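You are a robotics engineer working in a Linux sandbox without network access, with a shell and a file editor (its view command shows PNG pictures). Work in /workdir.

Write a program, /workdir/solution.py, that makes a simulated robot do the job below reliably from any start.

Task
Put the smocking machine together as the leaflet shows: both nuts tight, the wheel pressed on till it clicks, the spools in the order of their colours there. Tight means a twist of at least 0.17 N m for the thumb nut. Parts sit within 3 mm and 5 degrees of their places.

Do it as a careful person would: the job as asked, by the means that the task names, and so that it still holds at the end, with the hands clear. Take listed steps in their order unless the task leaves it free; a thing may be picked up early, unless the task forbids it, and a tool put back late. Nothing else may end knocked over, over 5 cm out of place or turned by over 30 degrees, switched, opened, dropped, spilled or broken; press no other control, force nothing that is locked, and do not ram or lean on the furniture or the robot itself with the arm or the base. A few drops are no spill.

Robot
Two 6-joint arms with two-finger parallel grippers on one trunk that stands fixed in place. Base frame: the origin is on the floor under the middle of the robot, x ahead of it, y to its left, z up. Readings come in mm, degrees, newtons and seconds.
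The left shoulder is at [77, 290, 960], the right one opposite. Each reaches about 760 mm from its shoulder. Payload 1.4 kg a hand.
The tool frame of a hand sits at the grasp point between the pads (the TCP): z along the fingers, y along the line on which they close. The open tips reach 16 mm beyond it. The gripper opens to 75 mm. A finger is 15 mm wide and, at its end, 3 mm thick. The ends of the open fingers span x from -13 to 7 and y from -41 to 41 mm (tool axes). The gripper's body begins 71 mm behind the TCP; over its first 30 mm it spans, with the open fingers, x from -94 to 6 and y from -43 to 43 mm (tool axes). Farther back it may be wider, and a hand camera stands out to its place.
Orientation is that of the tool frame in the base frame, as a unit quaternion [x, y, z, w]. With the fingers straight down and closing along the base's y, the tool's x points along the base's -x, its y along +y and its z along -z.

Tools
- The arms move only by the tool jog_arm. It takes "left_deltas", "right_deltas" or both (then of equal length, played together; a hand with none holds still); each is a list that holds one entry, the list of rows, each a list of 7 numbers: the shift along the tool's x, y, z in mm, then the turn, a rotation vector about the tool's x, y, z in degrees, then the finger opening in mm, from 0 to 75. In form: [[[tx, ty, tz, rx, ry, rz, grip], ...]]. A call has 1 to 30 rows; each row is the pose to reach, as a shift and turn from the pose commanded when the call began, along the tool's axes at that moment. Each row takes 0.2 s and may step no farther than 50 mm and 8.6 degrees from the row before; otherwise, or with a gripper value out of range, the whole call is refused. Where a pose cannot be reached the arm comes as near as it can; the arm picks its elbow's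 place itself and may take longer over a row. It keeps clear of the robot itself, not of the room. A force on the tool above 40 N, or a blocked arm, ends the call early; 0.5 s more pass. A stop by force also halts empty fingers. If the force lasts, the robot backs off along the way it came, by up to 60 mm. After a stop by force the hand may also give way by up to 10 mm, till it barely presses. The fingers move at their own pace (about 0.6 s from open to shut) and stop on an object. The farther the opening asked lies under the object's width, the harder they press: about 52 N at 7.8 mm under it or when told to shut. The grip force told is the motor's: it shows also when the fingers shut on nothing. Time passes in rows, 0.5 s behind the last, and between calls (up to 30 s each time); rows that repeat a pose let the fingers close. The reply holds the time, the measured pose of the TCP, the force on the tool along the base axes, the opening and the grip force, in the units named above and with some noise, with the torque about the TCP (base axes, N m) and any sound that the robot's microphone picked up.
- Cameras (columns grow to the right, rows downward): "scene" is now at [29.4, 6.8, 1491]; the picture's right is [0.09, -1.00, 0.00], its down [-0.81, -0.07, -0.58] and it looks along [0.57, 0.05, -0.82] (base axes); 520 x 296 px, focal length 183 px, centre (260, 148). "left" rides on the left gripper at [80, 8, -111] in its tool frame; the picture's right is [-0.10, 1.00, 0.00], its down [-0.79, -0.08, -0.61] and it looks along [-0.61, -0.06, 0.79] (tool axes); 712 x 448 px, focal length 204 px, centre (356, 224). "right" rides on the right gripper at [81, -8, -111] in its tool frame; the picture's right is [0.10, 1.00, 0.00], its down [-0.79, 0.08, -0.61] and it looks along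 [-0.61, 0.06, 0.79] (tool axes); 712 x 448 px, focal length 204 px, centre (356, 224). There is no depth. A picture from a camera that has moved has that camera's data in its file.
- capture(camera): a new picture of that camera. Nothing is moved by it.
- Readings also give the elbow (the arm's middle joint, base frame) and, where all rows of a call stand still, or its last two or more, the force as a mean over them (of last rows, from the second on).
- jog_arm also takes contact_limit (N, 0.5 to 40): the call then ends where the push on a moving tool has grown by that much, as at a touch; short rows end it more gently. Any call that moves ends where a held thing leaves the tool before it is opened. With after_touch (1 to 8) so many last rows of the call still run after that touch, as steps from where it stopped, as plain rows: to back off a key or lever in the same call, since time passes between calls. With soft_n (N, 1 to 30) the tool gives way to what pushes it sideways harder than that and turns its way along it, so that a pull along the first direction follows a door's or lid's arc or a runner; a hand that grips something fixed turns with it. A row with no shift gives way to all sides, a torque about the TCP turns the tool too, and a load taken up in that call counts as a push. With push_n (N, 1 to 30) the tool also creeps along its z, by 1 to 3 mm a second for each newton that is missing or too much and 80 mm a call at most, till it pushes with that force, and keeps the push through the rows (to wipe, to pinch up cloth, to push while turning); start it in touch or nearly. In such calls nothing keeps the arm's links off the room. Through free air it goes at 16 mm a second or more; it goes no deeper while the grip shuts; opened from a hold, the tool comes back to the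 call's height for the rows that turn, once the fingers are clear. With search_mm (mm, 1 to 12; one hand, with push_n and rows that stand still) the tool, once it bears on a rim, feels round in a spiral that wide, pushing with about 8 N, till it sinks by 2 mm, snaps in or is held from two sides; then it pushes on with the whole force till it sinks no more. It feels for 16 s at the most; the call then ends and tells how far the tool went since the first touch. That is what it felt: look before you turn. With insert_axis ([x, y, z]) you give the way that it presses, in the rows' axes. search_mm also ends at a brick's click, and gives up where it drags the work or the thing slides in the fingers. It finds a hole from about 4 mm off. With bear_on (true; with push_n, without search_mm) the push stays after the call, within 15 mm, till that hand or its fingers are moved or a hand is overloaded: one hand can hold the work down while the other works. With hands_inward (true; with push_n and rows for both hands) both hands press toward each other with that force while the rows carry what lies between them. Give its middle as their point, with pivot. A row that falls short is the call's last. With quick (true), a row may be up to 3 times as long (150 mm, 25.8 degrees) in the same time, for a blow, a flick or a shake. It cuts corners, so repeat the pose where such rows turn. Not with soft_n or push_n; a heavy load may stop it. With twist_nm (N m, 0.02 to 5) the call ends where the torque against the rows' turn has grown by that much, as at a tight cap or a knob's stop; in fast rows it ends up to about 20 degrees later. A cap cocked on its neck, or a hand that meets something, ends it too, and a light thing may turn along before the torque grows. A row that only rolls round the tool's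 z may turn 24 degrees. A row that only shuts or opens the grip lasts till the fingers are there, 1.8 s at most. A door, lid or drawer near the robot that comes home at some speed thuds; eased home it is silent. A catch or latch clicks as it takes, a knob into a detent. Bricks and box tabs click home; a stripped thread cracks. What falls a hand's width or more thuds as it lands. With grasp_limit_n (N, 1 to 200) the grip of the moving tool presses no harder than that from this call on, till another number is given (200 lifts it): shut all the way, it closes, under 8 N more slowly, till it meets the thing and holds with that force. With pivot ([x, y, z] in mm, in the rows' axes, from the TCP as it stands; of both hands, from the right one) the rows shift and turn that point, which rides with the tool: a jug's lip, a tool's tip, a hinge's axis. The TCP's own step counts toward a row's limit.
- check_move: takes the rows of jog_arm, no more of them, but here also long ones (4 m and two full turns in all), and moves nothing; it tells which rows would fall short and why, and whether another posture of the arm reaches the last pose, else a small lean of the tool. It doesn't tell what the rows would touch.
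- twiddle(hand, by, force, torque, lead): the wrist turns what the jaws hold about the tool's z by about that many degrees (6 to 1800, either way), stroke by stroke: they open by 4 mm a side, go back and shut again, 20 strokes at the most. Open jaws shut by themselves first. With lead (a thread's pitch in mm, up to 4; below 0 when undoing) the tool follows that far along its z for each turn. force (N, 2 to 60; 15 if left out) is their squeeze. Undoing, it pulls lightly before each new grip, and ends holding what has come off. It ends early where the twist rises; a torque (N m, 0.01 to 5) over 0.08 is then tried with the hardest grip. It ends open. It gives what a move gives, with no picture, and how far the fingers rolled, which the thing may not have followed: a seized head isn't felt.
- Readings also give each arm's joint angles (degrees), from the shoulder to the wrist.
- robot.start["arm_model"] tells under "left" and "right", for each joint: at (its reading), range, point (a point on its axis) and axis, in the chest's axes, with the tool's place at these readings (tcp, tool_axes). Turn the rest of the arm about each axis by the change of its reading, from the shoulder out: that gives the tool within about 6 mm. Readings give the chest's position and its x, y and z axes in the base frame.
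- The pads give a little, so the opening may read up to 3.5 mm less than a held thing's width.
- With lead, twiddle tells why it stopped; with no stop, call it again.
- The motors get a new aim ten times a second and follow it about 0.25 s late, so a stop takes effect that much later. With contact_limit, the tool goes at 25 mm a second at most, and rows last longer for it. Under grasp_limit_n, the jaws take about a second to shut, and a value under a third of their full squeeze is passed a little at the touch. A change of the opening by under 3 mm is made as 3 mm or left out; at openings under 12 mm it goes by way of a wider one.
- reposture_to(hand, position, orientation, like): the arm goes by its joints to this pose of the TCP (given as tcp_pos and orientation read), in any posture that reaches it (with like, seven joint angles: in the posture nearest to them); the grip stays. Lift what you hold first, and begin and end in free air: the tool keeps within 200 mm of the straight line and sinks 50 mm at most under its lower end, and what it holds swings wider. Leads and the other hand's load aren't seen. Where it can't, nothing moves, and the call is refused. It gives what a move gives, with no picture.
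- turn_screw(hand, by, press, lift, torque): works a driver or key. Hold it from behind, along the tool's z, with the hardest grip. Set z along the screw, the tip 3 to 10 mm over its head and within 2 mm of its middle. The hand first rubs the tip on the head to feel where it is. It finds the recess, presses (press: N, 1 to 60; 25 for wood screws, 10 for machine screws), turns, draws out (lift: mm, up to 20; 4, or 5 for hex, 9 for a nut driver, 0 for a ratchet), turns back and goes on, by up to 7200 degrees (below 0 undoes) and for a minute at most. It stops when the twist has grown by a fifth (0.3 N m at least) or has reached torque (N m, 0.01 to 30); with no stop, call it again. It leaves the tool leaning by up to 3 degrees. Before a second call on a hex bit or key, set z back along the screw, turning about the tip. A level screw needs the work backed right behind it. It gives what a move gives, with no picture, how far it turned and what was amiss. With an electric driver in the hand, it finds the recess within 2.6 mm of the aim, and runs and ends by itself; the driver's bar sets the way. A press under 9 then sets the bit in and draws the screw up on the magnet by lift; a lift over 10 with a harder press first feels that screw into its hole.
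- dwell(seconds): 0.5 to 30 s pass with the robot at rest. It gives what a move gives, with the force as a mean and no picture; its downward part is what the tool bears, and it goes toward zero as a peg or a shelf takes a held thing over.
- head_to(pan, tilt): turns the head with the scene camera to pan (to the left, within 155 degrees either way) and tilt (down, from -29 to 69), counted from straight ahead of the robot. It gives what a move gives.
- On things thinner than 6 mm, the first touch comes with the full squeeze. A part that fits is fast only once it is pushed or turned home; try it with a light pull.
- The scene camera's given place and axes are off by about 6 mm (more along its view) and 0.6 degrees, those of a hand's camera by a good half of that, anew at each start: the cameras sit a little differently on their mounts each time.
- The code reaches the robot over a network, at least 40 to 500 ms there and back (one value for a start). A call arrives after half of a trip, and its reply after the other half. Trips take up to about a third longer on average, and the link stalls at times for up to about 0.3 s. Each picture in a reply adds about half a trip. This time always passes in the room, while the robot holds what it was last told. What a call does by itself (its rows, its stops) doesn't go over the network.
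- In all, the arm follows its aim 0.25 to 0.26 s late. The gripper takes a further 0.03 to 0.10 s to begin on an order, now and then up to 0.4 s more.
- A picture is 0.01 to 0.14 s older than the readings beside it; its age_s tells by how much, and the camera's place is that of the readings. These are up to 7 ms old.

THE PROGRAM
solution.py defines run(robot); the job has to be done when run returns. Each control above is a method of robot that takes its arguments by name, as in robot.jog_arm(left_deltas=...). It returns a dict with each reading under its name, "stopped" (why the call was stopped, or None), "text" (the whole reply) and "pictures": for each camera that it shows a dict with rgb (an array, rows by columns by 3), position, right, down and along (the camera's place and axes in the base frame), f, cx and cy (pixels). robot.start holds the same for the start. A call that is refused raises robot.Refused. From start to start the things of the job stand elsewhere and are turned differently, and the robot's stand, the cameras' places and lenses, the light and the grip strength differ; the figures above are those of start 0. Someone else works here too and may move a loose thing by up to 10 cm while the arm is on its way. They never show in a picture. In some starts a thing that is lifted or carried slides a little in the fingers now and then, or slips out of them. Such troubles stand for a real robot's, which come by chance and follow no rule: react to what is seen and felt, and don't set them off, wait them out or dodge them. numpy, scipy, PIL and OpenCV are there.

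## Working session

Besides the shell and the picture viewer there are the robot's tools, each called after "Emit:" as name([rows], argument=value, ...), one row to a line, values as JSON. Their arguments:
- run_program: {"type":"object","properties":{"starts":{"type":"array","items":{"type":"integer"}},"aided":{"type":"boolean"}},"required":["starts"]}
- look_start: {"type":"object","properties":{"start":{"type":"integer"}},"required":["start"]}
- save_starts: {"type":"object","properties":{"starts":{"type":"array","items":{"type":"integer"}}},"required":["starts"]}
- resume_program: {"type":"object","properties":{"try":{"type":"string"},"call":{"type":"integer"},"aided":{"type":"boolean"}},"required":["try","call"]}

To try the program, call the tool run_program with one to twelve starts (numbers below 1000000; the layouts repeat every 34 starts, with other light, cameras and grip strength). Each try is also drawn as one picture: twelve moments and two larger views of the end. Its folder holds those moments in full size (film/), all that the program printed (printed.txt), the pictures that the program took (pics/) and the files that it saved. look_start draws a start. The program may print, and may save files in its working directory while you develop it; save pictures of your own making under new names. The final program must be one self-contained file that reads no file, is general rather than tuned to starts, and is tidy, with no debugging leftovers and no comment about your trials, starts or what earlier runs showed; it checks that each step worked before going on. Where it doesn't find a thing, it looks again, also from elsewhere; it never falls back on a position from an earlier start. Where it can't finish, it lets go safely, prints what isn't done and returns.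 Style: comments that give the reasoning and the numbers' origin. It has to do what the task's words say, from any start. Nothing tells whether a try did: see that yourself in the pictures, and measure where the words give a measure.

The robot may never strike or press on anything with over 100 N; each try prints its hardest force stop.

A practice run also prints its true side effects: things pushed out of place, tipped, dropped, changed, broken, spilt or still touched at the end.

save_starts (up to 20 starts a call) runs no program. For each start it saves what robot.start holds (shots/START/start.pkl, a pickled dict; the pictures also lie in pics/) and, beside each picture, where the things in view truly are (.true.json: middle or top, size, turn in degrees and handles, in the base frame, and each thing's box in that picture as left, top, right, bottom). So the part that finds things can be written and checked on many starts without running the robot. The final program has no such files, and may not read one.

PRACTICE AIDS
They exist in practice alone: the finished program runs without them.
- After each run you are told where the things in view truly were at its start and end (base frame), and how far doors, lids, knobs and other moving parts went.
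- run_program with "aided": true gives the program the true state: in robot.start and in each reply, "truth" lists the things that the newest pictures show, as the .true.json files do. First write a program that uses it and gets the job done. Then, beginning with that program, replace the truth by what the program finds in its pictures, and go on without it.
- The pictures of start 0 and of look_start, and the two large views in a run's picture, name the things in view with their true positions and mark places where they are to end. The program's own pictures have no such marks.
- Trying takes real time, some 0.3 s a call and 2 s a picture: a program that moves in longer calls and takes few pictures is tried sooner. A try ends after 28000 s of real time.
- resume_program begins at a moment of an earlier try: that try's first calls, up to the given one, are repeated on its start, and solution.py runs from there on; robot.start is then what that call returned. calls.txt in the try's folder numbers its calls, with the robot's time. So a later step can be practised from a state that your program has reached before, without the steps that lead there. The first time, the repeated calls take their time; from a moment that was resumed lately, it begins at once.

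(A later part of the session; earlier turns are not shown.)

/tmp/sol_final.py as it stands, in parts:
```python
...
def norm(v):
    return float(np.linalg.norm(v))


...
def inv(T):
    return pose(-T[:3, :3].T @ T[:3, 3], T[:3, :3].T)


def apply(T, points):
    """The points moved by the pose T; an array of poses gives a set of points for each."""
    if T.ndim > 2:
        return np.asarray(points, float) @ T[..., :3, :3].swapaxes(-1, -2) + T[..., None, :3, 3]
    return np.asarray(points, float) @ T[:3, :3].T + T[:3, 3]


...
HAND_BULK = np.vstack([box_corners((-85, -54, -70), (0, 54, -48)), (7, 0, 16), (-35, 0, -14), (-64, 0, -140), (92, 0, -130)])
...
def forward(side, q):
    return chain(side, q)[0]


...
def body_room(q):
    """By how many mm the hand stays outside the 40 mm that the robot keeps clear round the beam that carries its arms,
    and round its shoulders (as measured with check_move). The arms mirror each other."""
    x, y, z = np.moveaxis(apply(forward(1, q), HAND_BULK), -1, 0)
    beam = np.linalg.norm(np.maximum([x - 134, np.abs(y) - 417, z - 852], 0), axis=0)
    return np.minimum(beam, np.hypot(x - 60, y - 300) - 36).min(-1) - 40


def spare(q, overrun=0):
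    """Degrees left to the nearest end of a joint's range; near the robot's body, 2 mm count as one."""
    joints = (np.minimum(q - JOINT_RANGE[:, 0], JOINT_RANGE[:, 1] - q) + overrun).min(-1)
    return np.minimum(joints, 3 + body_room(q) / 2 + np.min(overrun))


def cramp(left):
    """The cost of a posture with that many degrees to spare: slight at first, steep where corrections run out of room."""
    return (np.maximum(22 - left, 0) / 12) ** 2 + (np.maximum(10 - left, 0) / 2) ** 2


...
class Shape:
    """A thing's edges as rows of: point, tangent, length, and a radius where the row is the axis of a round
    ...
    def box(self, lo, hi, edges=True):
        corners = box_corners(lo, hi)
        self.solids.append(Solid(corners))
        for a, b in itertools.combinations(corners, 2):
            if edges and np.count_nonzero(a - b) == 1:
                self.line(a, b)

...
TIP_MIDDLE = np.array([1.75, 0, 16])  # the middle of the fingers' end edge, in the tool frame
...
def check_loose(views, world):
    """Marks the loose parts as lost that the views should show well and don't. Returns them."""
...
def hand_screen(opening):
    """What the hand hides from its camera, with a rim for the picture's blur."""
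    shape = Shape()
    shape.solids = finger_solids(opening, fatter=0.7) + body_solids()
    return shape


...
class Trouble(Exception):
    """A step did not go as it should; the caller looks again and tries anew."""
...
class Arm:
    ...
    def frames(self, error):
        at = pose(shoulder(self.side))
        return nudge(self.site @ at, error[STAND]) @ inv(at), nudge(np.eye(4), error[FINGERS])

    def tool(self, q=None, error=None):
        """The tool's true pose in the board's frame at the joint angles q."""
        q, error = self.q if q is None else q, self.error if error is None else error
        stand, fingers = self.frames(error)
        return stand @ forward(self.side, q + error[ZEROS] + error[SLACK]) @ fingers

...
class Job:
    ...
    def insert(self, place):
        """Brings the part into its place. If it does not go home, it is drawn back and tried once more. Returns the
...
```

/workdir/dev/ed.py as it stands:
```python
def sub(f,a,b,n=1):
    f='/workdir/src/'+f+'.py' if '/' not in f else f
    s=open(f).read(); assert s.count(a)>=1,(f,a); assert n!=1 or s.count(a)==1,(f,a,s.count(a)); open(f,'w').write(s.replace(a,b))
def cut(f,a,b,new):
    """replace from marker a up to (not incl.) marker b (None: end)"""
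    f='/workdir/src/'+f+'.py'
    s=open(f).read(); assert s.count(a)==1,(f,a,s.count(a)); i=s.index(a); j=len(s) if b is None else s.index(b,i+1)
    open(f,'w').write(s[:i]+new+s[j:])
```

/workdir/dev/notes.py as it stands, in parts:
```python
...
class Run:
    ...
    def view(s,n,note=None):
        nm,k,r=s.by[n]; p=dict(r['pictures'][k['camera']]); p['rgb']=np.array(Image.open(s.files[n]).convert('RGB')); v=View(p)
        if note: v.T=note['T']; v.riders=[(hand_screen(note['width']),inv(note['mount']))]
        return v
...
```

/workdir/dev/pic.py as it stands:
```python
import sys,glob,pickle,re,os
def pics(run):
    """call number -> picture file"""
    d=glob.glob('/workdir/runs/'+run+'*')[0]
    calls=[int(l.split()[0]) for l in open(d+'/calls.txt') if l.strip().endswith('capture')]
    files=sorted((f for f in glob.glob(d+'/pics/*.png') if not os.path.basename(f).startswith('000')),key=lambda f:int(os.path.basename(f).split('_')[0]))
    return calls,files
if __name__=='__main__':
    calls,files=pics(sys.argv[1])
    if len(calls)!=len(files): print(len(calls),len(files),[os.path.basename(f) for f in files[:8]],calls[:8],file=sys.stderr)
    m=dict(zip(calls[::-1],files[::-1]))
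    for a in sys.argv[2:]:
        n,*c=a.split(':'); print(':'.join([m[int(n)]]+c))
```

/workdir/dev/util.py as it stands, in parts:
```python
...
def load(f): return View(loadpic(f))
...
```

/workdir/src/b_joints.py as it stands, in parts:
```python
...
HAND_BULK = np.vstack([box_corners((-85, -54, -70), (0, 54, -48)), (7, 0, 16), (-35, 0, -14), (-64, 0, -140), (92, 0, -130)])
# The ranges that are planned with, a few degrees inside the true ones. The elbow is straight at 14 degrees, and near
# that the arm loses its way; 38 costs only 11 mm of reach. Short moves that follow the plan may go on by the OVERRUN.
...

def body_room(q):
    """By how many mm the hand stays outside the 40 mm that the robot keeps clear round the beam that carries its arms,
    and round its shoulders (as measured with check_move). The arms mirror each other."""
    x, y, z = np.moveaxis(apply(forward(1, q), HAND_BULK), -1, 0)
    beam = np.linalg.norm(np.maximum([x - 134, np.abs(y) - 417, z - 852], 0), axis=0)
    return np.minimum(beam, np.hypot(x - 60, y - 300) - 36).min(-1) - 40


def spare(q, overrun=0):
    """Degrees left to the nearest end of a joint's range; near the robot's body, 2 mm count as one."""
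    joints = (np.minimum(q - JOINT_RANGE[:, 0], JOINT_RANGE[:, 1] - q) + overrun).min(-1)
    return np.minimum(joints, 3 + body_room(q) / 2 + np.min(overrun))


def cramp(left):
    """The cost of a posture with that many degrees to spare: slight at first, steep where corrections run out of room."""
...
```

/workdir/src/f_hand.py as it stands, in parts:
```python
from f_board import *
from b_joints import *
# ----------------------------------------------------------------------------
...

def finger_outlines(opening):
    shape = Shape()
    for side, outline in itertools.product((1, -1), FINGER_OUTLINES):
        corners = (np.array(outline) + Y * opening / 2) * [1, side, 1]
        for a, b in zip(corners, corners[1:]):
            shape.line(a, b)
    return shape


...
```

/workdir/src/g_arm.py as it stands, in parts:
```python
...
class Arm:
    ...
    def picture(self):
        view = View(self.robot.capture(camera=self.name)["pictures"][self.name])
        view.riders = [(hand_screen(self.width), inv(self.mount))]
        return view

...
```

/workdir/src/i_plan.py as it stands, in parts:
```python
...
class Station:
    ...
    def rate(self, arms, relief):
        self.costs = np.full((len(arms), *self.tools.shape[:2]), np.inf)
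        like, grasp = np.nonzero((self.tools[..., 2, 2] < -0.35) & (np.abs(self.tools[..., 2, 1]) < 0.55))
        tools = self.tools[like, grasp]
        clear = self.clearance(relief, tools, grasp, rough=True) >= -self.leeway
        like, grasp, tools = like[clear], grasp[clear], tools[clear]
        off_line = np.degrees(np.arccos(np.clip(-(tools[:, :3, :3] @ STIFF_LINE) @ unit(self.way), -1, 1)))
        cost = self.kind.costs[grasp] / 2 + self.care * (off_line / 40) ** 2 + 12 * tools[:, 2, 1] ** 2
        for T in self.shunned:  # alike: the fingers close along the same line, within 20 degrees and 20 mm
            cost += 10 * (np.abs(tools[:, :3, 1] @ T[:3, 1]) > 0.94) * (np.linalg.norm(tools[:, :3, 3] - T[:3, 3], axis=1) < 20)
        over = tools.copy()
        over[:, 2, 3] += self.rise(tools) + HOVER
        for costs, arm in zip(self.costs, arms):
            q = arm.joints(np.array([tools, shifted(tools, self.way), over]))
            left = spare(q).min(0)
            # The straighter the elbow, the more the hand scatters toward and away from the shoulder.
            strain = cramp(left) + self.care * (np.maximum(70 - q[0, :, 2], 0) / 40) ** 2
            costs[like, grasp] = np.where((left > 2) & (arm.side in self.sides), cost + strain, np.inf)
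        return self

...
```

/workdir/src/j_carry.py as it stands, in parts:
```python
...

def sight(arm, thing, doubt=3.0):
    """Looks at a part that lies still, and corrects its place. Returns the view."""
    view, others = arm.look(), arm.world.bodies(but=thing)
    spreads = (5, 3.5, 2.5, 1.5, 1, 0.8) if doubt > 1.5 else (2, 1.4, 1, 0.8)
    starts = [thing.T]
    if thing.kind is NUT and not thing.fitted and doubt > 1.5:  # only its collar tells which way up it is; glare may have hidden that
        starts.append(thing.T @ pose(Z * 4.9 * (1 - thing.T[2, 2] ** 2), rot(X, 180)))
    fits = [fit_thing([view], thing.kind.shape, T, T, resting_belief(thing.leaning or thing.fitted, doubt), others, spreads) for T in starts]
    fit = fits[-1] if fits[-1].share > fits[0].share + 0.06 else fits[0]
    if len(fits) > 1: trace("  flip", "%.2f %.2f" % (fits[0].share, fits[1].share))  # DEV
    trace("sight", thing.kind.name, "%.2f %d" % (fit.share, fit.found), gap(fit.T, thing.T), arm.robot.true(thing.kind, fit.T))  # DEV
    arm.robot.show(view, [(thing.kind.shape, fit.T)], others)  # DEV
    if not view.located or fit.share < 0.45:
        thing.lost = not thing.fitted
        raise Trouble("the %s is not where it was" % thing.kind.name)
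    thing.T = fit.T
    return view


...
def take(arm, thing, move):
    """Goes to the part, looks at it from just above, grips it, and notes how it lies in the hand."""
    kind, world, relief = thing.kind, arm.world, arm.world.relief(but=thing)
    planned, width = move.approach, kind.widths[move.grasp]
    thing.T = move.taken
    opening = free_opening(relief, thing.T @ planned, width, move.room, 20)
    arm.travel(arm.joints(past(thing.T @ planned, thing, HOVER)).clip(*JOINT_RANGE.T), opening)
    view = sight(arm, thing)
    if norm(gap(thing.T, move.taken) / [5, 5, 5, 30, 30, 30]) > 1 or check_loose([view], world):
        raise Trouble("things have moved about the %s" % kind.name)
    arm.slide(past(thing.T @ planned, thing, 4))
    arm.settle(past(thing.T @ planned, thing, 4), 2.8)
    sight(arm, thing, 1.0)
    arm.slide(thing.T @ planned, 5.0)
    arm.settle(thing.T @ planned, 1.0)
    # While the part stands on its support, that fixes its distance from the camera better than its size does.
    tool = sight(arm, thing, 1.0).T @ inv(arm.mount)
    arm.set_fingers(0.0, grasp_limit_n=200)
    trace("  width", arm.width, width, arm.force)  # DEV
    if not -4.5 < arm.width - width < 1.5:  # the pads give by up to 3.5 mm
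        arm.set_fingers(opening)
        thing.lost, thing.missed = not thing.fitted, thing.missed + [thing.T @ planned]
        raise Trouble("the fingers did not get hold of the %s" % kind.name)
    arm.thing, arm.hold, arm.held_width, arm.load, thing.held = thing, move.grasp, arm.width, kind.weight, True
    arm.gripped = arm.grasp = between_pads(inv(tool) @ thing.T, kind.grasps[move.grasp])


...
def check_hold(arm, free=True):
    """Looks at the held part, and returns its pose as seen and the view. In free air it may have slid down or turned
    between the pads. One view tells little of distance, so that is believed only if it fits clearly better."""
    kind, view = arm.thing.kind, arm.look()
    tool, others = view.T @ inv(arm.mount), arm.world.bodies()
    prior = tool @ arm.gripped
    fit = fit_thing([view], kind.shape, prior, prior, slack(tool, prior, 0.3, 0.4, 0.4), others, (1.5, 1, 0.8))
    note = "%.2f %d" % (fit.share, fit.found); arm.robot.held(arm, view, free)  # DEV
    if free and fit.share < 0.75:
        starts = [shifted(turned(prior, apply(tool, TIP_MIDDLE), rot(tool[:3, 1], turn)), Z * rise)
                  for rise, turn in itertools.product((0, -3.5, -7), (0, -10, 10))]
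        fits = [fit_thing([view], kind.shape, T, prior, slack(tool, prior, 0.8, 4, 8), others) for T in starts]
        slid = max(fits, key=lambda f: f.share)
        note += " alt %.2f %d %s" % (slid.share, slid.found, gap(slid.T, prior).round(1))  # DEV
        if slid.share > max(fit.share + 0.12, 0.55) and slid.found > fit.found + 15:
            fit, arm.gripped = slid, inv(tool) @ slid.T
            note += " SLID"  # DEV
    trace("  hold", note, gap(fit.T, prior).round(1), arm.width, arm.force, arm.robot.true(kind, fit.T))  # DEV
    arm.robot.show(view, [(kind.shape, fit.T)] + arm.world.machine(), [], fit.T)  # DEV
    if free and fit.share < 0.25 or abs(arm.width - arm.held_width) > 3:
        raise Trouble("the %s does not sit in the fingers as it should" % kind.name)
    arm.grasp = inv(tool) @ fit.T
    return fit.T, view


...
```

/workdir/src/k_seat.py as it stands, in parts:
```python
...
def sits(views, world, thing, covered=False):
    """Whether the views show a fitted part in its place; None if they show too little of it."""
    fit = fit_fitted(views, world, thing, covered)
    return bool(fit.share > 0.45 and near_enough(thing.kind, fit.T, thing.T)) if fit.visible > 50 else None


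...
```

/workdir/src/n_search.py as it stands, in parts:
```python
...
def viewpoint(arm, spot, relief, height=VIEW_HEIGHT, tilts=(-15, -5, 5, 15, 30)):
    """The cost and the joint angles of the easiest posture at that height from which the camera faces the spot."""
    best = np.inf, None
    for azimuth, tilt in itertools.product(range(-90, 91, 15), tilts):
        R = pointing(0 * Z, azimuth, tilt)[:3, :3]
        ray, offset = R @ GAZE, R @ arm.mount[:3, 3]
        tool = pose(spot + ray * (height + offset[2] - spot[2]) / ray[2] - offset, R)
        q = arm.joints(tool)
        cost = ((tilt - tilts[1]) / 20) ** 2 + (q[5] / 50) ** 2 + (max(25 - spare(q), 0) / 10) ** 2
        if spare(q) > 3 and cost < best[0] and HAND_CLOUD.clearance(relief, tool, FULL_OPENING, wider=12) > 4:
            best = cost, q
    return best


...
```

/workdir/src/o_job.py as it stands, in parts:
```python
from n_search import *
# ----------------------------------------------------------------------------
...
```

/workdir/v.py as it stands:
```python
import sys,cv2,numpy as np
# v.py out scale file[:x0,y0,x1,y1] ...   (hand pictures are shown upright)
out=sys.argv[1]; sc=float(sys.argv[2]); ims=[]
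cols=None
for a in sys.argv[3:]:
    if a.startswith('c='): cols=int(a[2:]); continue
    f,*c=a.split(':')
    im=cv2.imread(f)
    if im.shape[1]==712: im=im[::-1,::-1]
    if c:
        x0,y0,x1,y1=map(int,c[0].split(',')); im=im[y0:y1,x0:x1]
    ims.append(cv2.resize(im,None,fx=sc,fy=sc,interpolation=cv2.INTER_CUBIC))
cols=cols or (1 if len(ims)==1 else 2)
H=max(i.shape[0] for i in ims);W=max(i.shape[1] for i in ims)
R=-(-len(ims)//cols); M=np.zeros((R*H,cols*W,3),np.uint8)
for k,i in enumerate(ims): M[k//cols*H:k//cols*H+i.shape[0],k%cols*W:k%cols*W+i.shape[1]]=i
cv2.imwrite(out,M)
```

```bash
cd /workdir; sed -n 150,278p src/d_parts.py; sed -n 1,124p src/c_shape.py | sed -n 1,124p | grep -n "class \|def " ; cat dev/p1.py
```

```text
    def __reduce__(self): return (kind_named, (self.name,))  # DEV

    def resting(self, R, x, y, level):
        """Its pose when it is turned by R and its lowest point is at that level."""
        return pose((x, y, level - (self.corners @ R[2]).min()), R)

    def upright(self, T):
        """Whether at the pose T it lies the usual way up."""
        return ((T @ self.alike)[:, 2, :3] @ self.rests[0][2]).max() > 0.99


def kind_named(name): return Kind.known[name]  # DEV
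TIP_MIDDLE = np.array([1.75, 0, 16])  # the middle of the fingers' end edge, in the tool frame
CHEEK = Kind("cheek", cheek_shape(), [(Y, (-14, 0, 52), 12.0, (10,), 0), (X, (0, 0, 55), 49.6, (6, 3, 0), 4)],
             (Z, Y, -Y, X, -X), weight=0.8)
DRIVE_ROLLER = Kind("drive roller", roller_shape(True), [(X, (0, 0, 0), 25.3, (9, 6, 4), 0)], (X,), (), True, 3.0)
TOP_ROLLER = Kind("top roller", roller_shape(False), [(X, (0, 0, 0), 25.3, (9, 6, 4), 0)], (X,), (X,), True, 3.0)
# Blocks and straps go in right beside a roller's end, whose crest the fingers pass best if they hold them off the middle.
BLOCK = Kind("bearing block", block_shape(), [(Y, (0, 0, 0), 19.0, (3, 1, -1, -2, -3), 0), (Y, (5, 0, 0), 19.0, (2, 0, -1, -2), 0.5),
                                              (X, (0, 0, 0), 21.8, (3, 1, -1), 4), (Z, (0, 0, 0), 14.0, (3, 1, -1), 4)], (Z, X, Y), (X, Y, Z))
STRAP = Kind("top strap", strap_shape(), [(Y, (0, 0, 0), 14.5, (2, 0), 0), (Y, (15, 0, 0), 14.5, (2, 1, 0, -1), 0.5),
                                          (X, (0, 0, 0), 49.7, (2, 0, -1), 4), (Z, (0, 0, 0), 8.7, (3, 1), 4)], (Z, Y), (X, Y, Z))
NUT = Kind("thumb nut", nut_shape(), [(X, (0, 0, 2.5), 24.6, (5, 3, 1), 0), (Z, (0, 0, 0), 13.4, (3, 1), 4)], (Z, X, -Z), (), True)
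WHEEL = Kind("hand wheel", wheel_shape(), [(X, (0, 0, 0), 44.0, (5, 3, 1), 0)], (X, Z, -Z), (), True, 0.3)
SPOOL = Kind("spool", spool_shape(), [(X, (0, 0, 0), 23.0, (4, 1, -2), 0)], (Z, X), (X,), True)
ROLLERS = (DRIVE_ROLLER, TOP_ROLLER)
PARTS = {CHEEK: 2, DRIVE_ROLLER: 1, BLOCK: 2, TOP_ROLLER: 1, STRAP: 2, NUT: 2, WHEEL: 1, SPOOL: 5}
# How a part sits in the board's rack, cradle or stand. Whether it is there is for the pictures to tell.
HOLDERS = [(CHEEK, pose((50, 215, 751))), (CHEEK, pose((50, 285, 751))), (DRIVE_ROLLER, pose((0, -250, 766.8), LYING)),
           (TOP_ROLLER, pose((70, -250, 766.8), LYING)), (WHEEL, pose((-123.5, -320, 773.1), LYING))]


class Thing:
    """One part and where it is believed to be; if it is lost, where it was seen last, or None."""

    def __init__(self, kind):
        self.kind, self.T, self.colour = kind, None, None
        self.lost, self.held, self.fitted, self.leaning = True, False, False, False
        self.missed = []  # the tool's poses at which the fingers did not get hold of it

    @property
    def body(self):
        return self.kind.shape, self.T


class Relief:
    """The height of whatever stands on the table, on a grid of 1 mm. The hands come from above, so a pose that
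    clears this can also be reached straight down."""

    LOW, SIZE = np.array([-620.0, -850.0]), np.array([980, 1800])

    def __init__(self, bodies, under=None):
        self.heights = np.full(self.SIZE, TABLE, np.float32) if under is None else under.heights.copy()
        self.widened = {}
        for shape, T in bodies:
            for solid in shape.solids:
                cells = self.cells(apply(T, solid.corners))
                (i0, j0), (i1, j1) = cells.min(0), cells.max(0) + 1
                x, y = np.ogrid[i0:i1, j0:j1]
                top, bottom = np.inf, -np.inf
                for *normal, offset in solid.planes @ inv(T):
                    level = -(normal[0] * (x + self.LOW[0]) + normal[1] * (y + self.LOW[1]) + offset)
                    if normal[2] > -1e-5:
                        top = np.minimum(top, level / max(normal[2], 1e-5))
                    else:
                        bottom = np.maximum(bottom, level / normal[2])
                patch = self.heights[i0:i1, j0:j1]
                patch[:] = np.where(top >= bottom, np.maximum(patch, top), patch)

    def cells(self, points):
        return np.round(points[..., :2] - self.LOW).astype(int).clip(0, self.SIZE - 1)

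    def height(self, points, margin):
        """The height of the highest thing within `margin` mm of each point."""
        if margin not in self.widened:
            disc = cv2.getStructuringElement(cv2.MORPH_ELLIPSE, (2 * margin + 1,) * 2)
            self.widened[margin] = cv2.dilate(self.heights, disc)
        cells = self.cells(points)
        return self.widened[margin][cells[..., 0], cells[..., 1]]

    def clearance(self, points, margin):
        return (points[..., 2] - self.height(points, margin)).min(-1)


class World:
    """The board, the machine's base on it, the parts, and where the robot stands (site: its frame in the board's)."""

    def __init__(self, site):
        self.site = site
        self.board, self.base = (board_shape(), np.eye(4)), (base_shape(), np.eye(4))
        self.things, self.scenery = [Thing(kind) for kind, count in PARTS.items() for _ in range(count)], []
        cloths = Shape()
        cloths.box((-230, 660, TABLE), (320, 940, 850), edges=False)  # heaps at the table's left end
        self.ground = Relief([self.board, (cloths, np.eye(4))])

    def machine(self):
        return [self.base] + [t.body for t in self.things if t.fitted and not t.held]

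    def move_base(self, T):
        """The base lies loose on the mat, and takes along what is fitted to it."""
        for thing in self.things:
            if thing.fitted:
                thing.T = T @ inv(self.base[1]) @ thing.T
        self.base = self.base[0], T

    def lost(self):
        return [t for t in self.things if t.lost]

    def loose(self):
        return [t for t in self.things if not (t.fitted or t.held or t.lost)]

    def bodies(self, but=None):
        """All that stands still."""
        return [self.board, self.base] + self.scenery + [t.body for t in self.things if not (t.held or t.lost or t is but)]

    def relief(self, but=None):
        return Relief(self.bodies(but)[1:], self.ground)

    def floors(self):
        """The broad boxes of the board and the base, on which a part can lie: (solid, pose), the lowest first."""
        return [(s, T) for shape, T in (self.board, self.base) for s in shape.solids if np.ptp(s.corners, axis=0)[:2].min() > 45]

    def level(self, points):
        """The height of the floor under each point."""
        level = np.full(np.shape(points)[:-1], TABLE)
        for solid, T in self.floors():
            over = (np.abs(apply(inv(T), points) - solid.middle)[..., :2] < np.ptp(solid.corners, axis=0)[:2] / 2).all(-1)
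            level[over] = solid.corners[:, 2].max()
        return level
7:class Solid:
10:    def __init__(self, corners):
16:    def hides(self, points, eye):
30:    def cloud(self, pitch):
41:def circle(centre, axis, radius, count):
48:class Shape:
52:    def __init__(self, pitch=1.0):
57:    def line(self, a, b, radius=0.0):
64:    def loop(self, corners):
68:    def rectangle(self, x0, x1, y0, y1, z):
71:    def rim(self, centre, axis, radius):
76:    def box(self, lo, hi, edges=True):
83:    def prism(self, outline, y0, y1):
90:    def rod(self, centre, axis, radius, start, end, rims=(True, True)):
99:    def add(self, shape, T):
104:    def edges(self, eye):
114:    def hides(self, points, eye):
120:    def corners(self):
123:    def cloud(self, pitch):
from truthlib import *
import time,o_job,i_plan
class Stub:
    def __init__(s,n): s.start=pickle.load(open(f'/workdir/shots/{n}/start.pkl','rb'))
def setup(s,seed=None):
    tr=truth(s); B=board_of(tr); job=Job(Stub(s)); w=job.world=World(inv(B)); w.things=things_of(tr,B)
    rng=np.random.default_rng(seed)
    for a in job.arms:
        a.site,a.world=w.site,w
        if seed is not None: a.error[:6]=rng.normal(0,1,6).clip(-1.7,1.7)*DOUBT[:6]*0.8
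    return job,w
if __name__=='__main__':
  seed=int(sys.argv[1]) or None
  for s in map(int,sys.argv[2:]) if sys.argv[2:] else range(34):
    job,w=setup(s,seed and seed*100+s); out=[]; t0=time.time()
    def clear(things):
        th=things[0]; relief=w.relief(but=th); m=move_aside(Station(th.kind,th.T).rate(job.arms,relief).check(relief),job.arms,Relief(job.to_come(),w.relief()))
        out.append('[%s %s->%s %.0f]'%(th.kind.name,th.T[:2,3].round(),m.left[:2,3].round(),m.cost)); th.T=m.left
    job.clear_away=clear; job.make_room()
    for place in job.places:
        if not [t for t in w.loose() if t.kind is place.kind]: out.append('?'); continue
        th=min([t for t in w.loose() if t.kind is place.kind],key=lambda t:norm(t.T[:3,3]-place.T[:3,3]))
        txt=''
        for hop in range(5):
            goal=place.station(w)
            try: m=next_move(th,goal,job.arms,w.relief(but=th))
            except Trouble:
                st=Station(th.kind,th.T).rate(job.arms,w.relief(but=th)).check(w.relief(but=th))
                txt+='!FAIL(%s start %s goal %s)'%(place.name,np.isfinite(st.costs).sum((1,2)),np.isfinite(goal.costs).sum((1,2))); th.T=place.T; break
            if not hop: txt+='%.0f'%m.cost
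            txt+=m.arm.name[0]; th.T=m.left
            if m.end is goal: break
        th.fitted=True; place.thing=th
        def re(arms):
            rel=w.relief(but=th); st=Station(th.kind,th.T,Z*10).rate(arms,rel).check(rel); m=Move(arms,st,st); return '(r%.0f)'%m.cost
        try:
            if place.kind is NUT: k=plan_strokes(job.arms,place); txt+='<%s t%d %d c%.0f>'%(k.arm.name[0],k.tilt,k.start-k.end,k.cost)+re(job.arms)
            if place.kind is WHEEL: backing_pose(job.arms[0]); txt+='<b%.1f %s>'%backing_pose.note+re(job.arms[1:])
        except Trouble as e: txt+='!FAIL(%s)'%e
        out.append(txt)
    th=job.places[5].thing; out.append('top'+re(job.arms))
    rel=w.relief(); out.append('views '+' '.join('%d/%d'%(sum(viewpoint(a,np.r_[p,MAT],rel)[1] is not None for a,ps in zip(job.arms,S) for p in ps),sum(map(len,S))) for S in (SURVEY,MACHINE,OUTSKIRTS)))
    print(s,' '.join(out),'%.0fs'%(time.time()-t0),flush=True)
```

```bash
cd /workdir; cp -r src old/src7; sed -n 7,40p src/c_shape.py; sed -n 112,120p src/c_shape.py; cat dev/notes.py | head -50; cat dev/ed.py; grep -n "=====\|TROUBLE" runs/033_start214/trace.txt | tail -12
```

```text
class Solid:
    """A convex body, kept as its corners and its faces' planes."""

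    def __init__(self, corners):
        self.corners = np.asarray(corners, float)
        self.planes = np.unique(ConvexHull(self.corners).equations.round(6), axis=0)
        self.middle = (self.corners.min(0) + self.corners.max(0)) / 2
        self.radius = np.linalg.norm(self.corners - self.middle, axis=1).max()

    def hides(self, points, eye):
        """Which points lie behind this body, seen from eye. It is thinned so as not to hide its own edges."""
        ray = eye - points
        t = np.clip(((self.middle - points) * ray).sum(1) / (ray * ray).sum(1), 0, 1)
        near = np.flatnonzero(((points + t[:, None] * ray - self.middle) ** 2).sum(1) < self.radius ** 2)
        hidden = np.zeros(len(points), bool)
        if len(near):
            height = points[near] @ self.planes[:, :3].T + self.planes[:, 3] + 0.12
            rate = ray[near] @ self.planes[:, :3].T
            t = -height / np.where(np.abs(rate) < 1e-9, 1e-9, rate)
            enter = np.where(rate <= -1e-9, t, 0).max(1).clip(0, None)
            hidden[near] = enter < np.where(rate > -1e-9, t, 1).min(1).clip(None, 1)
        return hidden

    def cloud(self, pitch):
        """Points all over the surface, about `pitch` apart."""
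        points = []
        for a, b, c in self.corners[ConvexHull(self.corners).simplices]:
            count = int(2 * max(norm(b - a), norm(c - a), norm(c - b)) / pitch) + 1
            u, v = np.array(np.triu_indices(count + 1))[..., None] / count
            points.append(a + v * (b - a) + u * (c - b))
        points = np.vstack([self.corners] + points)
        return points[np.unique(np.floor(points / pitch), axis=0, return_index=True)[1]]


        return point, tangent, self.rows[:, 6]

    def hides(self, points, eye):
        hidden = np.zeros(len(points), bool)
        for solid in self.solids:
            hidden |= solid.hides(points, eye)
        return hidden

    def corners(self):
import sys,pickle,glob,re,os,json
sys.path.insert(0,'/workdir/src'); sys.path.insert(0,'/workdir/dev')
os.chdir('/tmp')
from o_job import *
from pic import pics
from PIL import Image
NAMES={'cheek':'slotted cheek','spool':'gathering spool'}
class Run:
    def __init__(s,run):
        s.d=glob.glob('/workdir/runs/'+run)[0]; s.log,s.notes=pickle.load(open(s.d+'/log.pkl','rb')); s.by={n:(nm,k,r) for n,nm,k,r in s.log}
        calls,files=pics(run); s.files=dict(zip(calls[::-1],files[::-1]))
    def view(s,n,note=None):
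        nm,k,r=s.by[n]; p=dict(r['pictures'][k['camera']]); p['rgb']=np.array(Image.open(s.files[n]).convert('RGB')); v=View(p)
        if note: v.T=note['T']; v.riders=[(hand_screen(note['width']),inv(note['mount']))]
        return v
    def truth(s,note,name=None):
        name=name or note['kind']; L=[t for t in s.by[note['n']][2].get('truth') or [] if t['name']==NAMES.get(name,name)]
        p=(note['T']@inv(note['mount'])@note['gripped'])[:3,3]
        return min((np.array(t['centre'])-note['B'] for t in L),key=lambda c:norm(c-p)) if L else None
def sub(f,a,b,n=1):
    f='/workdir/src/'+f+'.py' if '/' not in f else f
    s=open(f).read(); assert s.count(a)>=1,(f,a); assert n!=1 or s.count(a)==1,(f,a,s.count(a)); open(f,'w').write(s.replace(a,b))
def cut(f,a,b,new):
    """replace from marker a up to (not incl.) marker b (None: end)"""
    f='/workdir/src/'+f+'.py'
    s=open(f).read(); assert s.count(a)==1,(f,a,s.count(a)); i=s.index(a); j=len(s) if b is None else s.index(b,i+1)
    open(f,'w').write(s[:i]+new+s[j:])
357:TROUBLE left top strap the top strap is not where it was 257 644.6
384:===== top strap [-218.86   42.84  744.38] left 14.6 to [ 25.57  84.72 824.31] call 276
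387:TROUBLE left top strap the top strap is not where it was 279 712.7
398:===== retake top roller [ 25.47  -2.54 813.01] right 0.0 call 288
436:===== top strap [-219.01   42.94  744.28] left 14.0 to [ 25.4  84.7 824.3] call 315
439:TROUBLE left top strap the top strap is not where it was 318 826.7
474:===== top strap [-219.01   42.96  744.21] left 14.4 to [ 25.4  84.7 824.3] call 337
477:TROUBLE left top strap the top strap is not where it was 340 913.6
504:===== top strap [-218.88   42.8   744.39] left 14.9 to [ 25.4  84.7 824.3] call 359
507:TROUBLE left top strap the top strap is not where it was 362 982.6
534:===== top strap [-218.99   42.88  744.37] left 14.3 to [ 25.4  84.7 824.3] call 381
537:TROUBLE left top strap the top strap is not where it was 384 1051.3
```

```bash
cd /workdir; export OMP_NUM_THREADS=1; cat > /tmp/e.py <<'EOF'
import sys; sys.path.insert(0,'/workdir/dev')
from ed import *
sub('b_joints','''# The ranges that are planned with''','''CAMERA = np.array([80.0, 0, -111])
BEAM = np.array([134.0, 417, 852])  # a corner of the beam that carries the arms: its front, its ends and its top
# The ranges that are planned with''')
cut('b_joints','def body_room','def spare','''def body_room(q):
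    """By how many mm the hand stays outside the 40 mm that the robot keeps clear round its beam and its shoulders
    (as measured with check_move). The arms mirror each other."""
    x, y, z = np.moveaxis(apply(forward(1, q), HAND_BULK), -1, 0)
    beam = np.linalg.norm(np.maximum(np.stack([x, np.abs(y), z], -1) - BEAM, 0), axis=-1)
    return np.minimum(beam, np.hypot(x - 60, y - 300) - 36).min(-1) - 40


def blindness(q, spot):
    """The cost of the beam being in the way from the hand's camera to a spot (in the tool frame), or nearly so."""
    line = np.abs(apply(forward(1, q), np.linspace(CAMERA, spot, 16)))
    return np.maximum((BEAM - line).min(-1).max(-1) + 8, 0) / 3


''')
sub('f_hand','''def finger_outlines''','''def beam_screen():
    """What the robot's beam hides, with a rim for the errors of the arm's readings."""
    shape = Shape()
    shape.box((0, -BEAM[1], 800), BEAM + 3, edges=False)
    return shape


def finger_outlines''')
sub('g_arm','''        view.riders = [(hand_screen(self.width), inv(self.mount))]
''','''        stand = inv(self.tool() @ self.mount) @ self.frames(self.error)[0]
        view.riders = [(hand_screen(self.width), inv(self.mount)), (beam_screen(), stand)]
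''')
sub('i_plan','''strain = cramp(left) + self.care''','''strain = cramp(left) + blindness(q[0], TIP_MIDDLE) + self.care''')
sub('n_search','''(max(25 - spare(q), 0) / 10) ** 2
''','''(max(25 - spare(q), 0) / 10) ** 2 + blindness(q, apply(inv(tool), spot))
''')
sub('j_carry','''    """Looks at a part that lies still, and corrects its place. Returns the view."""''','''    """Looks at a part that lies still, and corrects its place, unless the robot's beam hides it. Returns the view."""''')
sub('j_carry','''    if not view.located or fit.share < 0.45:
        thing.lost = not thing.fitted
        raise Trouble("the %s is not where it was" % thing.kind.name)
    thing.T = fit.T
''','''    if not view.located or fit.share < 0.45 and fit.visible > GLIMPSE:
        thing.lost, thing.missed = not thing.fitted, thing.missed + [arm.tool()]
        raise Trouble("the %s is not where it was" % thing.kind.name)
    if fit.visible > GLIMPSE:
        thing.T = fit.T
''')
sub('j_carry','''

def sight(''','''
GLIMPSE = 50  # pixels of a part's edges that are too few to tell anything


def sight(''')
sub('j_carry','''    if free and fit.share < 0.75:
''','''    free = free and fit.visible > GLIMPSE
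    if free and fit.share < 0.75:
''')
sub('k_seat','if fit.visible > 50 else None','if fit.visible > GLIMPSE else None')
EOF
python /tmp/e.py; cat dev/harness.py; grep -h "^sight" runs/033_*/trace.txt | awk '{for(i=1;i<=NF;i++) if($i ~ /^[01]\.[0-9][0-9]$/ && $(i+1) ~ /^[0-9]+$/){ if($i>0) print $2,$3, int($(i+1)/$i); break}}' | awk '{k=$1; v=$NF; if(!(k in m)||v<m[k]) m[k]=v} END{for(k in m) print k,m[k]}'
```

```text
import sys,pickle,time,traceback,os
import numpy as np, cv2
NAMES={'cheek':'slotted cheek','spool':'gathering spool'}
class Rec:
    """wraps robot: counts calls, records them; truth (aided runs) is used for logging only"""
    def __init__(s,robot,n0=0):
        s._r=robot; s.start=robot.start; s.Refused=robot.Refused; s.n=n0; s.log=[]; s.truth=None; s.notes=[]; s.last=dict(robot.start); s.B=None; s.t0=time.time(); s.job=None; s.recent=[]
        s.note(robot.start)
    def note(s,r):
        if r.get('truth'):
            s.truth=r['truth']; s.recent=(s.recent+[r['truth']])[-12:]
            for t in s.truth:
                if s.B is None and t['name']=='top roller': s.B=np.array([t['centre'][0]-70,t['centre'][1]+250,0])
    def __getattr__(s,name):
        if name.startswith('_'): raise AttributeError(name)
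        f=getattr(s._r,name)
        def call(**k):
            s.n+=1
            try: r=f(**k)
            except s.Refused as e:
                s.log.append((s.n,name,k,{'refused':str(e)})); raise
            q=dict(r); q.pop('text',None)
            if q.get('pictures'): q['pictures']={c:{a:b for a,b in p.items() if a!='rgb'} for c,p in q['pictures'].items()}
            s.log.append((s.n,name,k,q)); s.last.update(r); s.note(r)
            if r.get('heard') or r.get('stopped'): open('trace.txt','a').write('!! call %d %s %s\n'%(s.n,r.get('heard'),r.get('stopped')))
            if s.n%100==0: s.save()
            return r
        return call
    def save(s):
        pickle.dump((s.log,s.notes),open('log.pkl','wb'))
    def true(s,kind,T,yaw=False):
        if not s.truth or s.B is None: return '#%d'%s.n
        c=kind.corners; p=T[:3,:3]@((c.min(0)+c.max(0))/2)+T[:3,3]
        m=[t for t in s.truth if t['name']==NAMES.get(kind.name,kind.name)]
        if not m: return '#%d T?'%s.n
        t=min(m,key=lambda t:np.linalg.norm(t['centre']-s.B-p)); d=t['centre']-s.B-p
        return '#%d T(%.1f %.1f %.1f)'%(s.n,*d)+(' yaw %d tilt %d'%(t['yaw'],t['tilt']) if yaw else '')
    def held(s,arm,view,free):
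        s.notes.append(dict(n=s.n,arm=arm.name,kind=arm.thing.kind.name,T=view.T,mount=arm.mount,gripped=arm.gripped,width=arm.width,free=free,base=arm.world.base[1],
            things=[(t.kind.name,t.T,t.fitted) for t in arm.world.things if not (t.held or t.lost)],B=s.B))
    def judge(s,job):
        s.save()
        out='clock %.0f calls %d real %.0f cpu %.0f'%(s.last['clock'],s.n,time.time()-s.t0,time.process_time())
        if s.truth and s.B is not None:
            L=[t for tr in s.recent[-4:][::-1] for t in tr]
            b=[t for t in L if t['name'].endswith('base')]
            if b:
                b=b[0]; a=np.radians(b['yaw']+90); R=np.array([[np.cos(a),-np.sin(a),0],[np.sin(a),np.cos(a),0],[0,0,1]]); o=np.r_[b['centre'][:2],0]
                out+=' base %s yaw %s'%((o-s.B)[:2],b['yaw']); worst=[]
                for p in job.places:
                    c=p.kind.corners; q=R@(p.T[:3,:3]@((c.min(0)+c.max(0))/2)+p.T[:3,3])+o
                    m=[t for t in L if t['name']==NAMES.get(p.kind.name,p.kind.name)]
                    if not m: worst.append((99,p.name,None)); continue
                    t=min(m,key=lambda t:np.linalg.norm(t['centre']-q)); d=t['centre']-q
                    worst.append((np.linalg.norm(d),p.name,t['tilt'])); open('trace.txt','a').write('JUDGE %s %s yaw %s tilt %s\n'%(p.name,d.round(1),t['yaw'],t['tilt']))
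                out+=' worst '+', '.join('%s %.1f'%(n,d) for d,n,_ in sorted(worst,key=lambda w:-w[0])[:3])
        print(out); open('trace.txt','a').write('END '+out+'\n')
    def show(s,view,things,others=(),T=None,r=56):
        T=things[0][1] if T is None else T
        c=things[0][0].corners(); c=T[:3,:3]@((c.min(0)+c.max(0))/2)+T[:3,3]; sc=3
        c=view.project(c)[0]; x0=int(np.clip(c[0]-r,0,view.size[0]-2*r)); y0=int(np.clip(c[1]-r,0,view.size[1]-2*r))
        im=cv2.resize(view.rgb[y0:y0+2*r,x0:x0+2*r,::-1],None,fx=sc,fy=sc,interpolation=cv2.INTER_CUBIC)
        uv=np.round((view.project(view.edges(things,others)[0])[0]-[x0,y0]+.5)*sc-.5).astype(int); uv=uv[((uv>=0)&(uv<2*r*sc)).all(1)]
        im[uv[:,1],uv[:,0]]=(0,255,255); im=np.ascontiguousarray(im[::-1,::-1]); cv2.putText(im,str(s.n),(3,14),0,.5,(0,255,255),1)
        cv2.imwrite('dbg_%04d.jpg'%s.n,im,[cv2.IMWRITE_JPEG_QUALITY,92])
hand 72
drive 561
cheek 309
spool 81
thumb 105
bearing 207
top 141
```

```bash
cd /workdir; export OMP_NUM_THREADS=1; cat > /tmp/e.py <<'EOF'
import sys; sys.path.insert(0,'/workdir/dev')
from ed import *
sub('j_carry','''        thing.lost, thing.missed = not thing.fitted, thing.missed + [arm.tool()]
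''','''        thing.lost = not thing.fitted
''')
sub('j_carry','''    thing.T = move.taken
''','''    thing.T = move.taken
    thing.missed.append(thing.T @ planned)  # until it has worked
''')
sub('j_carry','''check_loose([view], world):
''','''check_loose([view], world):
        thing.missed.pop()
''')
sub('j_carry','''        thing.lost, thing.missed = not thing.fitted, thing.missed + [thing.T @ planned]
        raise Trouble("the fingers did not get hold of the %s" % kind.name)
''','''        thing.lost = not thing.fitted
        raise Trouble("the fingers did not get hold of the %s" % kind.name)
    thing.missed.pop()
''')
sub('d_parts',"# the tool's poses at which the fingers did not get hold of it","# the tool's poses at which taking it has failed")
EOF
python /tmp/e.py; grep -n "=====\|TROUBLE\|AGAIN\|DONE\|!!\|weak\|found\|hanging" runs/033_start206/trace.txt | awk '/DONE right thumb/{p=1} p' | cut -c1-170 | head -70
```

```text
643:DONE right thumb nut 462 1220.0
644:===== thumb nut [-169.72 -392.4   755.65] right 5.7 to [ 41.75  85.46 835.45] call 462
692:hanging thumb nut 0.49 357 [ 0.53  0.5  -3.34 13.93 28.48 -1.48]
693:TROUBLE left thumb nut the left thumb nut does not sit right 496 1303.8
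717:found thumb nut [144.07  34.82 751.18] [0.85 0.1  0.51] True 48 0.60 0.69
718:===== spool [ -2.05 129.13 764.07] left 0.7 to [-160.     0.   764.1] call 510
722:  weak thumb nut [144.07  34.82 751.18] 0.18 72
723:TROUBLE left thumb nut things have moved about the spool 512 1379.1
743:found thumb nut [144.1   36.99 752.31] [1. 0. 0.] False 45 0.55 0.70
744:===== spool [ -2.62 129.15 764.04] left 0.4 to [-160.     0.   764.1] call 521
748:  weak thumb nut [144.1   36.99 752.31] 0.03 85
749:TROUBLE left thumb nut things have moved about the spool 524 1444.1
770:found spool [-85.1  134.83 764.03] [ 0.02 -0.01  1.  ] False 144 0.78 0.89
771:found spool [ -1.95 128.81 763.87] [ 0.01 -0.01  1.  ] False 133 0.82 0.74
772:found spool [-88.07 247.63 764.11] [0. 0. 1.] False 107 0.74 0.74
773:found spool [156.77  44.76 751.81] [ 1. -0.  0.] False 76 0.55 0.57
774:found spool [-69.66 360.04 764.12] [ 0. -0.  1.] False 65 0.61 0.25
803:hanging thumb nut 0.62 183 [-1.71  0.23  4.1   1.45  6.27 -0.15]
804:===== thumb nut [ 40.11  85.4  846.13] left 3.0 to [ 41.82  85.16 835.43] call 580
809:TROUBLE left thumb nut the thumb nut is not where it was 582 1673.9
863:hanging thumb nut 0.64 165 [ 0.19 -1.57  4.12 12.35 21.73 -1.21]
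864:===== thumb nut [ 42.01  83.59 846.15] left 6.9 to [ 41.82  85.16 835.43] call 644
869:TROUBLE left thumb nut things have moved about the thumb nut 646 1909.3
889:===== hand wheel [-123.6  -319.71  773.06] right 3.0 to [  25.67 -109.57  786.93] call 655
952:!! call 701 snap None
985:===== retake hand wheel [  24.82 -112.03  786.89] right 2.9 call 726
1037:DONE hand wheel 761 2190.4
1039:===== spool [-85.1  134.83 764.03] left 0.2 to [-46.66  80.97 779.9 ] call 761
1043:  weak thumb nut [ 41.24  82.92 845.74] 0.47 255
1077:DONE spool 1 from the left 786 2253.3
1079:===== spool [-88.07 247.63 764.11] left 0.4 to [-46.9   40.24 779.91] call 786
1082:  weak thumb nut [ 41.24  82.92 845.74] 0.27 118
1083:TROUBLE spool 2 from the left things have moved about the spool 789 2265.3
1135:===== spool [-87.83 247.98 763.99] left 0.4 to [-47.01  40.33 779.9 ] call 844
1175:DONE spool 2 from the left 872 2542.2
1177:===== spool [ -1.95 128.81 763.87] left 1.3 to [-47.     0.33 779.9 ] call 872
1181:TROUBLE spool 3 from the left things have moved about the spool 874 2549.4
1234:===== spool [ -7.42 128.06 763.85] left 0.8 to [-47.01   0.28 779.9 ] call 929
1238:  weak spool [156.77  44.76 751.81] 0.18 169
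1239:TROUBLE spool 3 from the left things have moved about the spool 932 2759.8
1280:found spool [-27.23 376.07 763.87] [0. 0. 1.] False 142 0.79 0.77
1293:===== spool [ -6.99 127.66 763.78] left 0.8 to [-47.01   0.39 779.89] call 987
1329:DONE spool 3 from the left 1011 3021.7
1331:===== spool [-27.23 376.07 763.87] left 1.3 to [-47.05 -39.21 779.89] call 1011
1365:DONE spool 4 from the left 1036 3080.3
1367:===== spool [-69.66 360.04 764.12] left 2.2 to [-47.08 -78.83 779.9 ] call 1036
1403:DONE spool 5 from the left 1065 3154.5
```

```bash
cd /workdir; export OMP_NUM_THREADS=1; diff -r old/src7 src -x __pycache__ | grep -c '^[<>]'; sed -n 644,693p runs/033_start206/trace.txt | grep -v "^look\|  base" | cut -c1-190; ls runs/033_start206/dbg_04[6-9]*
```

```text
47
===== thumb nut [-169.72 -392.4   755.65] right 5.7 to [ 41.75  85.46 835.45] call 462
  flip 0.65 0.48
sight thumb nut 0.65 118 [ 0.67  1.82  0.08  0.34 -0.37 -0.07] #464 T(-0.9 -1.4 0.3)
  miss [-2.11  0.01 -1.86]
  miss [-0.66  0.28 -1.77]
sight thumb nut 0.61 109 [ 0.23  0.18  0.11  0.12 -0.12  0.  ] #467 T(-1.2 -1.6 0.2)
  miss [-1.51  1.26 -2.74]
  miss [ 0.27  0.23 -0.56]
sight thumb nut 0.70 124 [ 1.23 -0.29  0.08 -0.07 -0.26 -0.03] #470 T(-2.4 -1.3 0.1)
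  width 22.8 24.6 [ 1.57 -1.43 -0.12]
  hold 0.65 92 alt 0.71 99 [-0.1 -0.2  0.2  1.5 -1.8  0. ] [-0.  -0.1 -0.   0.2 -0.3  0. ] 22.8 [ 1.1 -0.6 -4.7] #473 T(-2.2 -1.3 -0.3)
  hold 0.61 83 alt 0.72 100 [-0.1 -0.1 -0.1 -4.1  4.8 -0. ] [ 0.   0.   0.3  0.2 -0.2  0. ] 22.8 [0.  0.1 1. ] #476 T(-3.3 -2.7 1.2)
  miss [-2.78 -1.03 -0.49]
  miss [-2.06 -1.57 -1.47]
  hold 0.61 85 alt 0.69 101 [-0.2 -0.2 -0.1 -4.   4.7  0. ] [ 0.  -0.  -0.   0.2 -0.3  0. ] 22.8 [-10.4  -5.6  -1.1] #479 T(-2.8 -2.6 1.0)
  hold 0.62 88 [ 0.   0.   0.   0.3 -0.3  0. ] 22.8 [-9.2 -6.9  2.3] #481 T(-2.3 -2.7 1.2)
  rim 8.7 [0. 0. 0.] 8.4 [-9.2 -6.9  2.3] [1.14 2.18 0.  ]
  miss [-1.74 -0.45 -2.82]
  miss [-2.31 -0.63 -1.27]
  hold 0.61 86 alt 0.70 98 [-0.1 -0.1 -0.1 -4.1  4.8  0. ] [ 0.   0.   0.1  0.3 -0.3  0. ] 22.8 [-10.4  -6.   -0.1] #484 T(-3.1 -2.9 0.6)
  hold 0.66 95 [-0.  -0.  -0.2  0.2 -0.2 -0. ] 22.8 [-10.6  -7.6   1.8] #486 T(-2.3 -3.3 1.4)
  rim 8.7 [-0.71 -1.37  0.  ] 4.1 [-10.6  -7.6   1.8] [-4.09 -1.3   0.  ]
  hold 0.68 97 [-0.1  0.1 -0.1  0.2 -0.2 -0. ] 22.8 [4.2 1.5 7.5] #488 T(-2.2 -2.2 0.3)
  seat 5.3 [4.2 1.5 7.5]
sits thumb nut 0.20 175 [-0.3  -0.56 -1.3   1.59 -1.41 -0.  ] [0.2  0.2  0.15] [ 41.85  85.23 842.03]
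sits thumb nut 0.39 348 [ 2.18  0.09 -0.5   0.54  4.08 -0.01] [0.39 0.38 0.31] [ 41.87  85.01 842.03]
hanging thumb nut 0.49 357 [ 0.53  0.5  -3.34 13.93 28.48 -1.48]
TROUBLE left thumb nut the left thumb nut does not sit right 496 1303.8
runs/033_start206/dbg_0464.jpg
runs/033_start206/dbg_0467.jpg
runs/033_start206/dbg_0470.jpg
runs/033_start206/dbg_0473.jpg
runs/033_start206/dbg_0476.jpg
runs/033_start206/dbg_0479.jpg
runs/033_start206/dbg_0481.jpg
runs/033_start206/dbg_0484.jpg
runs/033_start206/dbg_0486.jpg
runs/033_start206/dbg_0488.jpg
```

```bash
cd /workdir; export OMP_NUM_THREADS=1; python v.py /tmp/a.png 1 runs/033_start206/dbg_04{64,67,70,73,76,79,81,84,86,88}.jpg c=4; python dev/pic.py 033_start206 490 492 494 496; sed -n 1,150p src/d_parts.py | grep -n -A22 "def nut_shape"; python - <<'EOF'
import pickle
log,notes=pickle.load(open('/workdir/runs/033_start206/log.pkl','rb'))
for n,nm,k,r in log:
    if 462<n<500 and r.get('truth'):
        print(n,[(t['centre'],t['yaw'],t['tilt']) for t in r['truth'] if t['name']=='thumb nut'])
EOF
```

```text
101:def nut_shape():
102-    s = Shape(0.7)
103-    s.rod(0 * Z, Z, 12.3, -1.8, 6.7)
104-    s.rod(0 * Z, Z, 6.0, -6.7, -1.8, (True, False))
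105-    for z in (6.7, -6.7):
106-        s.rim(z * Z, Z, 3.5)
107-    return s
108-
109-
110-def wheel_shape():
111-    s = Shape()
112-    s.rod(0 * Z, Z, 21.9, -7.1, 7.1)
113-    s.rim(-7.4 * Z, Z, 4.2)
114-    return s
115-
116-
117-def spool_shape():
118-    s = Shape(0.7)
119-    s.rod(0 * Z, Z, 11.1, -14.3, 14.3, (False, False))
120-    for z in (15, -15):
121-        s.rod(0 * Z, Z, 11.8, *sorted((z, z * 14.3 / 15)))
122-        s.rim(z * Z, Z, 3.5)
123-    return s
463 [([602.0, -85.0, 836.0], -114.0, 0), ([390.0, -392.0, 756.0], -174.0, 0)]
464 [([602.0, -85.0, 836.0], -114.0, 0), ([390.0, -392.0, 756.0], -174.0, 0)]
465 [([602.0, -85.0, 836.0], -114.0, 0), ([390.0, -392.0, 756.0], -174.0, 0)]
466 [([602.0, -85.0, 836.0], -114.0, 0), ([390.0, -392.0, 756.0], -174.0, 0)]
467 [([602.0, -85.0, 836.0], -114.0, 0), ([390.0, -392.0, 756.0], -174.0, 0)]
468 [([602.0, -85.0, 836.0], -114.0, 0), ([390.0, -392.0, 756.0], -174.0, 0)]
469 [([602.0, -85.0, 836.0], -114.0, 0), ([390.0, -392.0, 756.0], -174.0, 0)]
470 [([602.0, -85.0, 836.0], -114.0, 0), ([390.0, -392.0, 756.0], -174.0, 0)]
471 [([602.0, -85.0, 836.0], -114.0, 0), ([391.0, -393.0, 756.0], -175.0, 0)]
472 [([602.0, -85.0, 836.0], -114.0, 0), ([391.0, -393.0, 761.0], -175.0, 0)]
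473 [([602.0, -85.0, 836.0], -114.0, 0), ([391.0, -393.0, 761.0], -175.0, 0)]
474 [([602.0, -85.0, 836.0], -114.0, 0), ([570.0, -246.0, 863.0], -173.0, 8)]
475 [([602.0, -85.0, 836.0], -114.0, 0), ([594.0, 81.0, 854.0], -175.0, 1)]
476 [([602.0, -85.0, 836.0], -114.0, 0), ([594.0, 81.0, 854.0], -175.0, 1)]
477 [([602.0, -85.0, 836.0], -114.0, 0), ([595.0, 82.0, 847.0], -175.0, 1)]
478 [([602.0, -85.0, 836.0], -114.0, 0), ([595.0, 82.0, 846.0], -175.0, 1)]
479 [([602.0, -85.0, 836.0], -114.0, 0), ([595.0, 82.0, 846.0], -175.0, 1)]
480 [([602.0, -85.0, 836.0], -114.0, 0), ([600.0, 85.0, 845.0], -175.0, 0)]
481 [([602.0, -85.0, 836.0], -114.0, 0), ([600.0, 85.0, 845.0], -175.0, 0)]
482 [([602.0, -85.0, 836.0], -114.0, 0), ([595.0, 81.0, 845.0], -175.0, 1)]
483 [([602.0, -85.0, 836.0], -114.0, 0), ([594.0, 81.0, 846.0], -175.0, 1)]
484 [([602.0, -85.0, 836.0], -114.0, 0), ([594.0, 81.0, 846.0], -175.0, 1)]
485 [([602.0, -85.0, 836.0], -114.0, 0), ([595.0, 81.0, 841.0], -175.0, 1)]
486 [([602.0, -85.0, 836.0], -114.0, 0), ([595.0, 81.0, 841.0], -175.0, 1)]
487 [([602.0, -84.0, 836.0], -114.0, 0), ([596.0, 82.0, 841.0], -175.0, 1)]
488 [([602.0, -84.0, 836.0], -114.0, 0), ([597.0, 82.0, 841.0], -175.0, 0)]
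489 [([602.0, -85.0, 836.0], -114.0, 0), ([594.0, 74.0, 834.0], 177.0, 37)]
490 [([602.0, -85.0, 836.0], -114.0, 0), ([594.0, 73.0, 834.0], 180.0, 35)]
491 [([602.0, -85.0, 836.0], -114.0, 0), ([594.0, 73.0, 834.0], 180.0, 35)]
492 [([602.0, -85.0, 836.0], -114.0, 0), ([594.0, 73.0, 834.0], 180.0, 35)]
493 [([602.0, -85.0, 836.0], -114.0, 0), ([594.0, 73.0, 834.0], 180.0, 35)]
494 [([602.0, -85.0, 836.0], -114.0, 0), ([594.0, 73.0, 834.0], 180.0, 35)]
495 [([602.0, -85.0, 836.0], -114.0, 0), ([594.0, 73.0, 834.0], 180.0, 35)]
496 [([602.0, -85.0, 836.0], -114.0, 0), ([594.0, 73.0, 834.0], 180.0, 35)]
497 [([602.0, -85.0, 836.0], -114.0, 0), ([594.0, 73.0, 834.0], 180.0, 35)]
498 [([602.0, -85.0, 836.0], -114.0, 0), ([594.0, 73.0, 834.0], 180.0, 35)]
499 [([602.0, -85.0, 836.0], -114.0, 0), ([594.0, 73.0, 834.0], 180.0, 35)]Traceback (most recent call last):
  File "/workdir/dev/pic.py", line 13, in <module>
    n,*c=a.split(':'); print(':'.join([m[int(n)]]+c))
                                       ~^^^^^^^^
KeyError: 490
```

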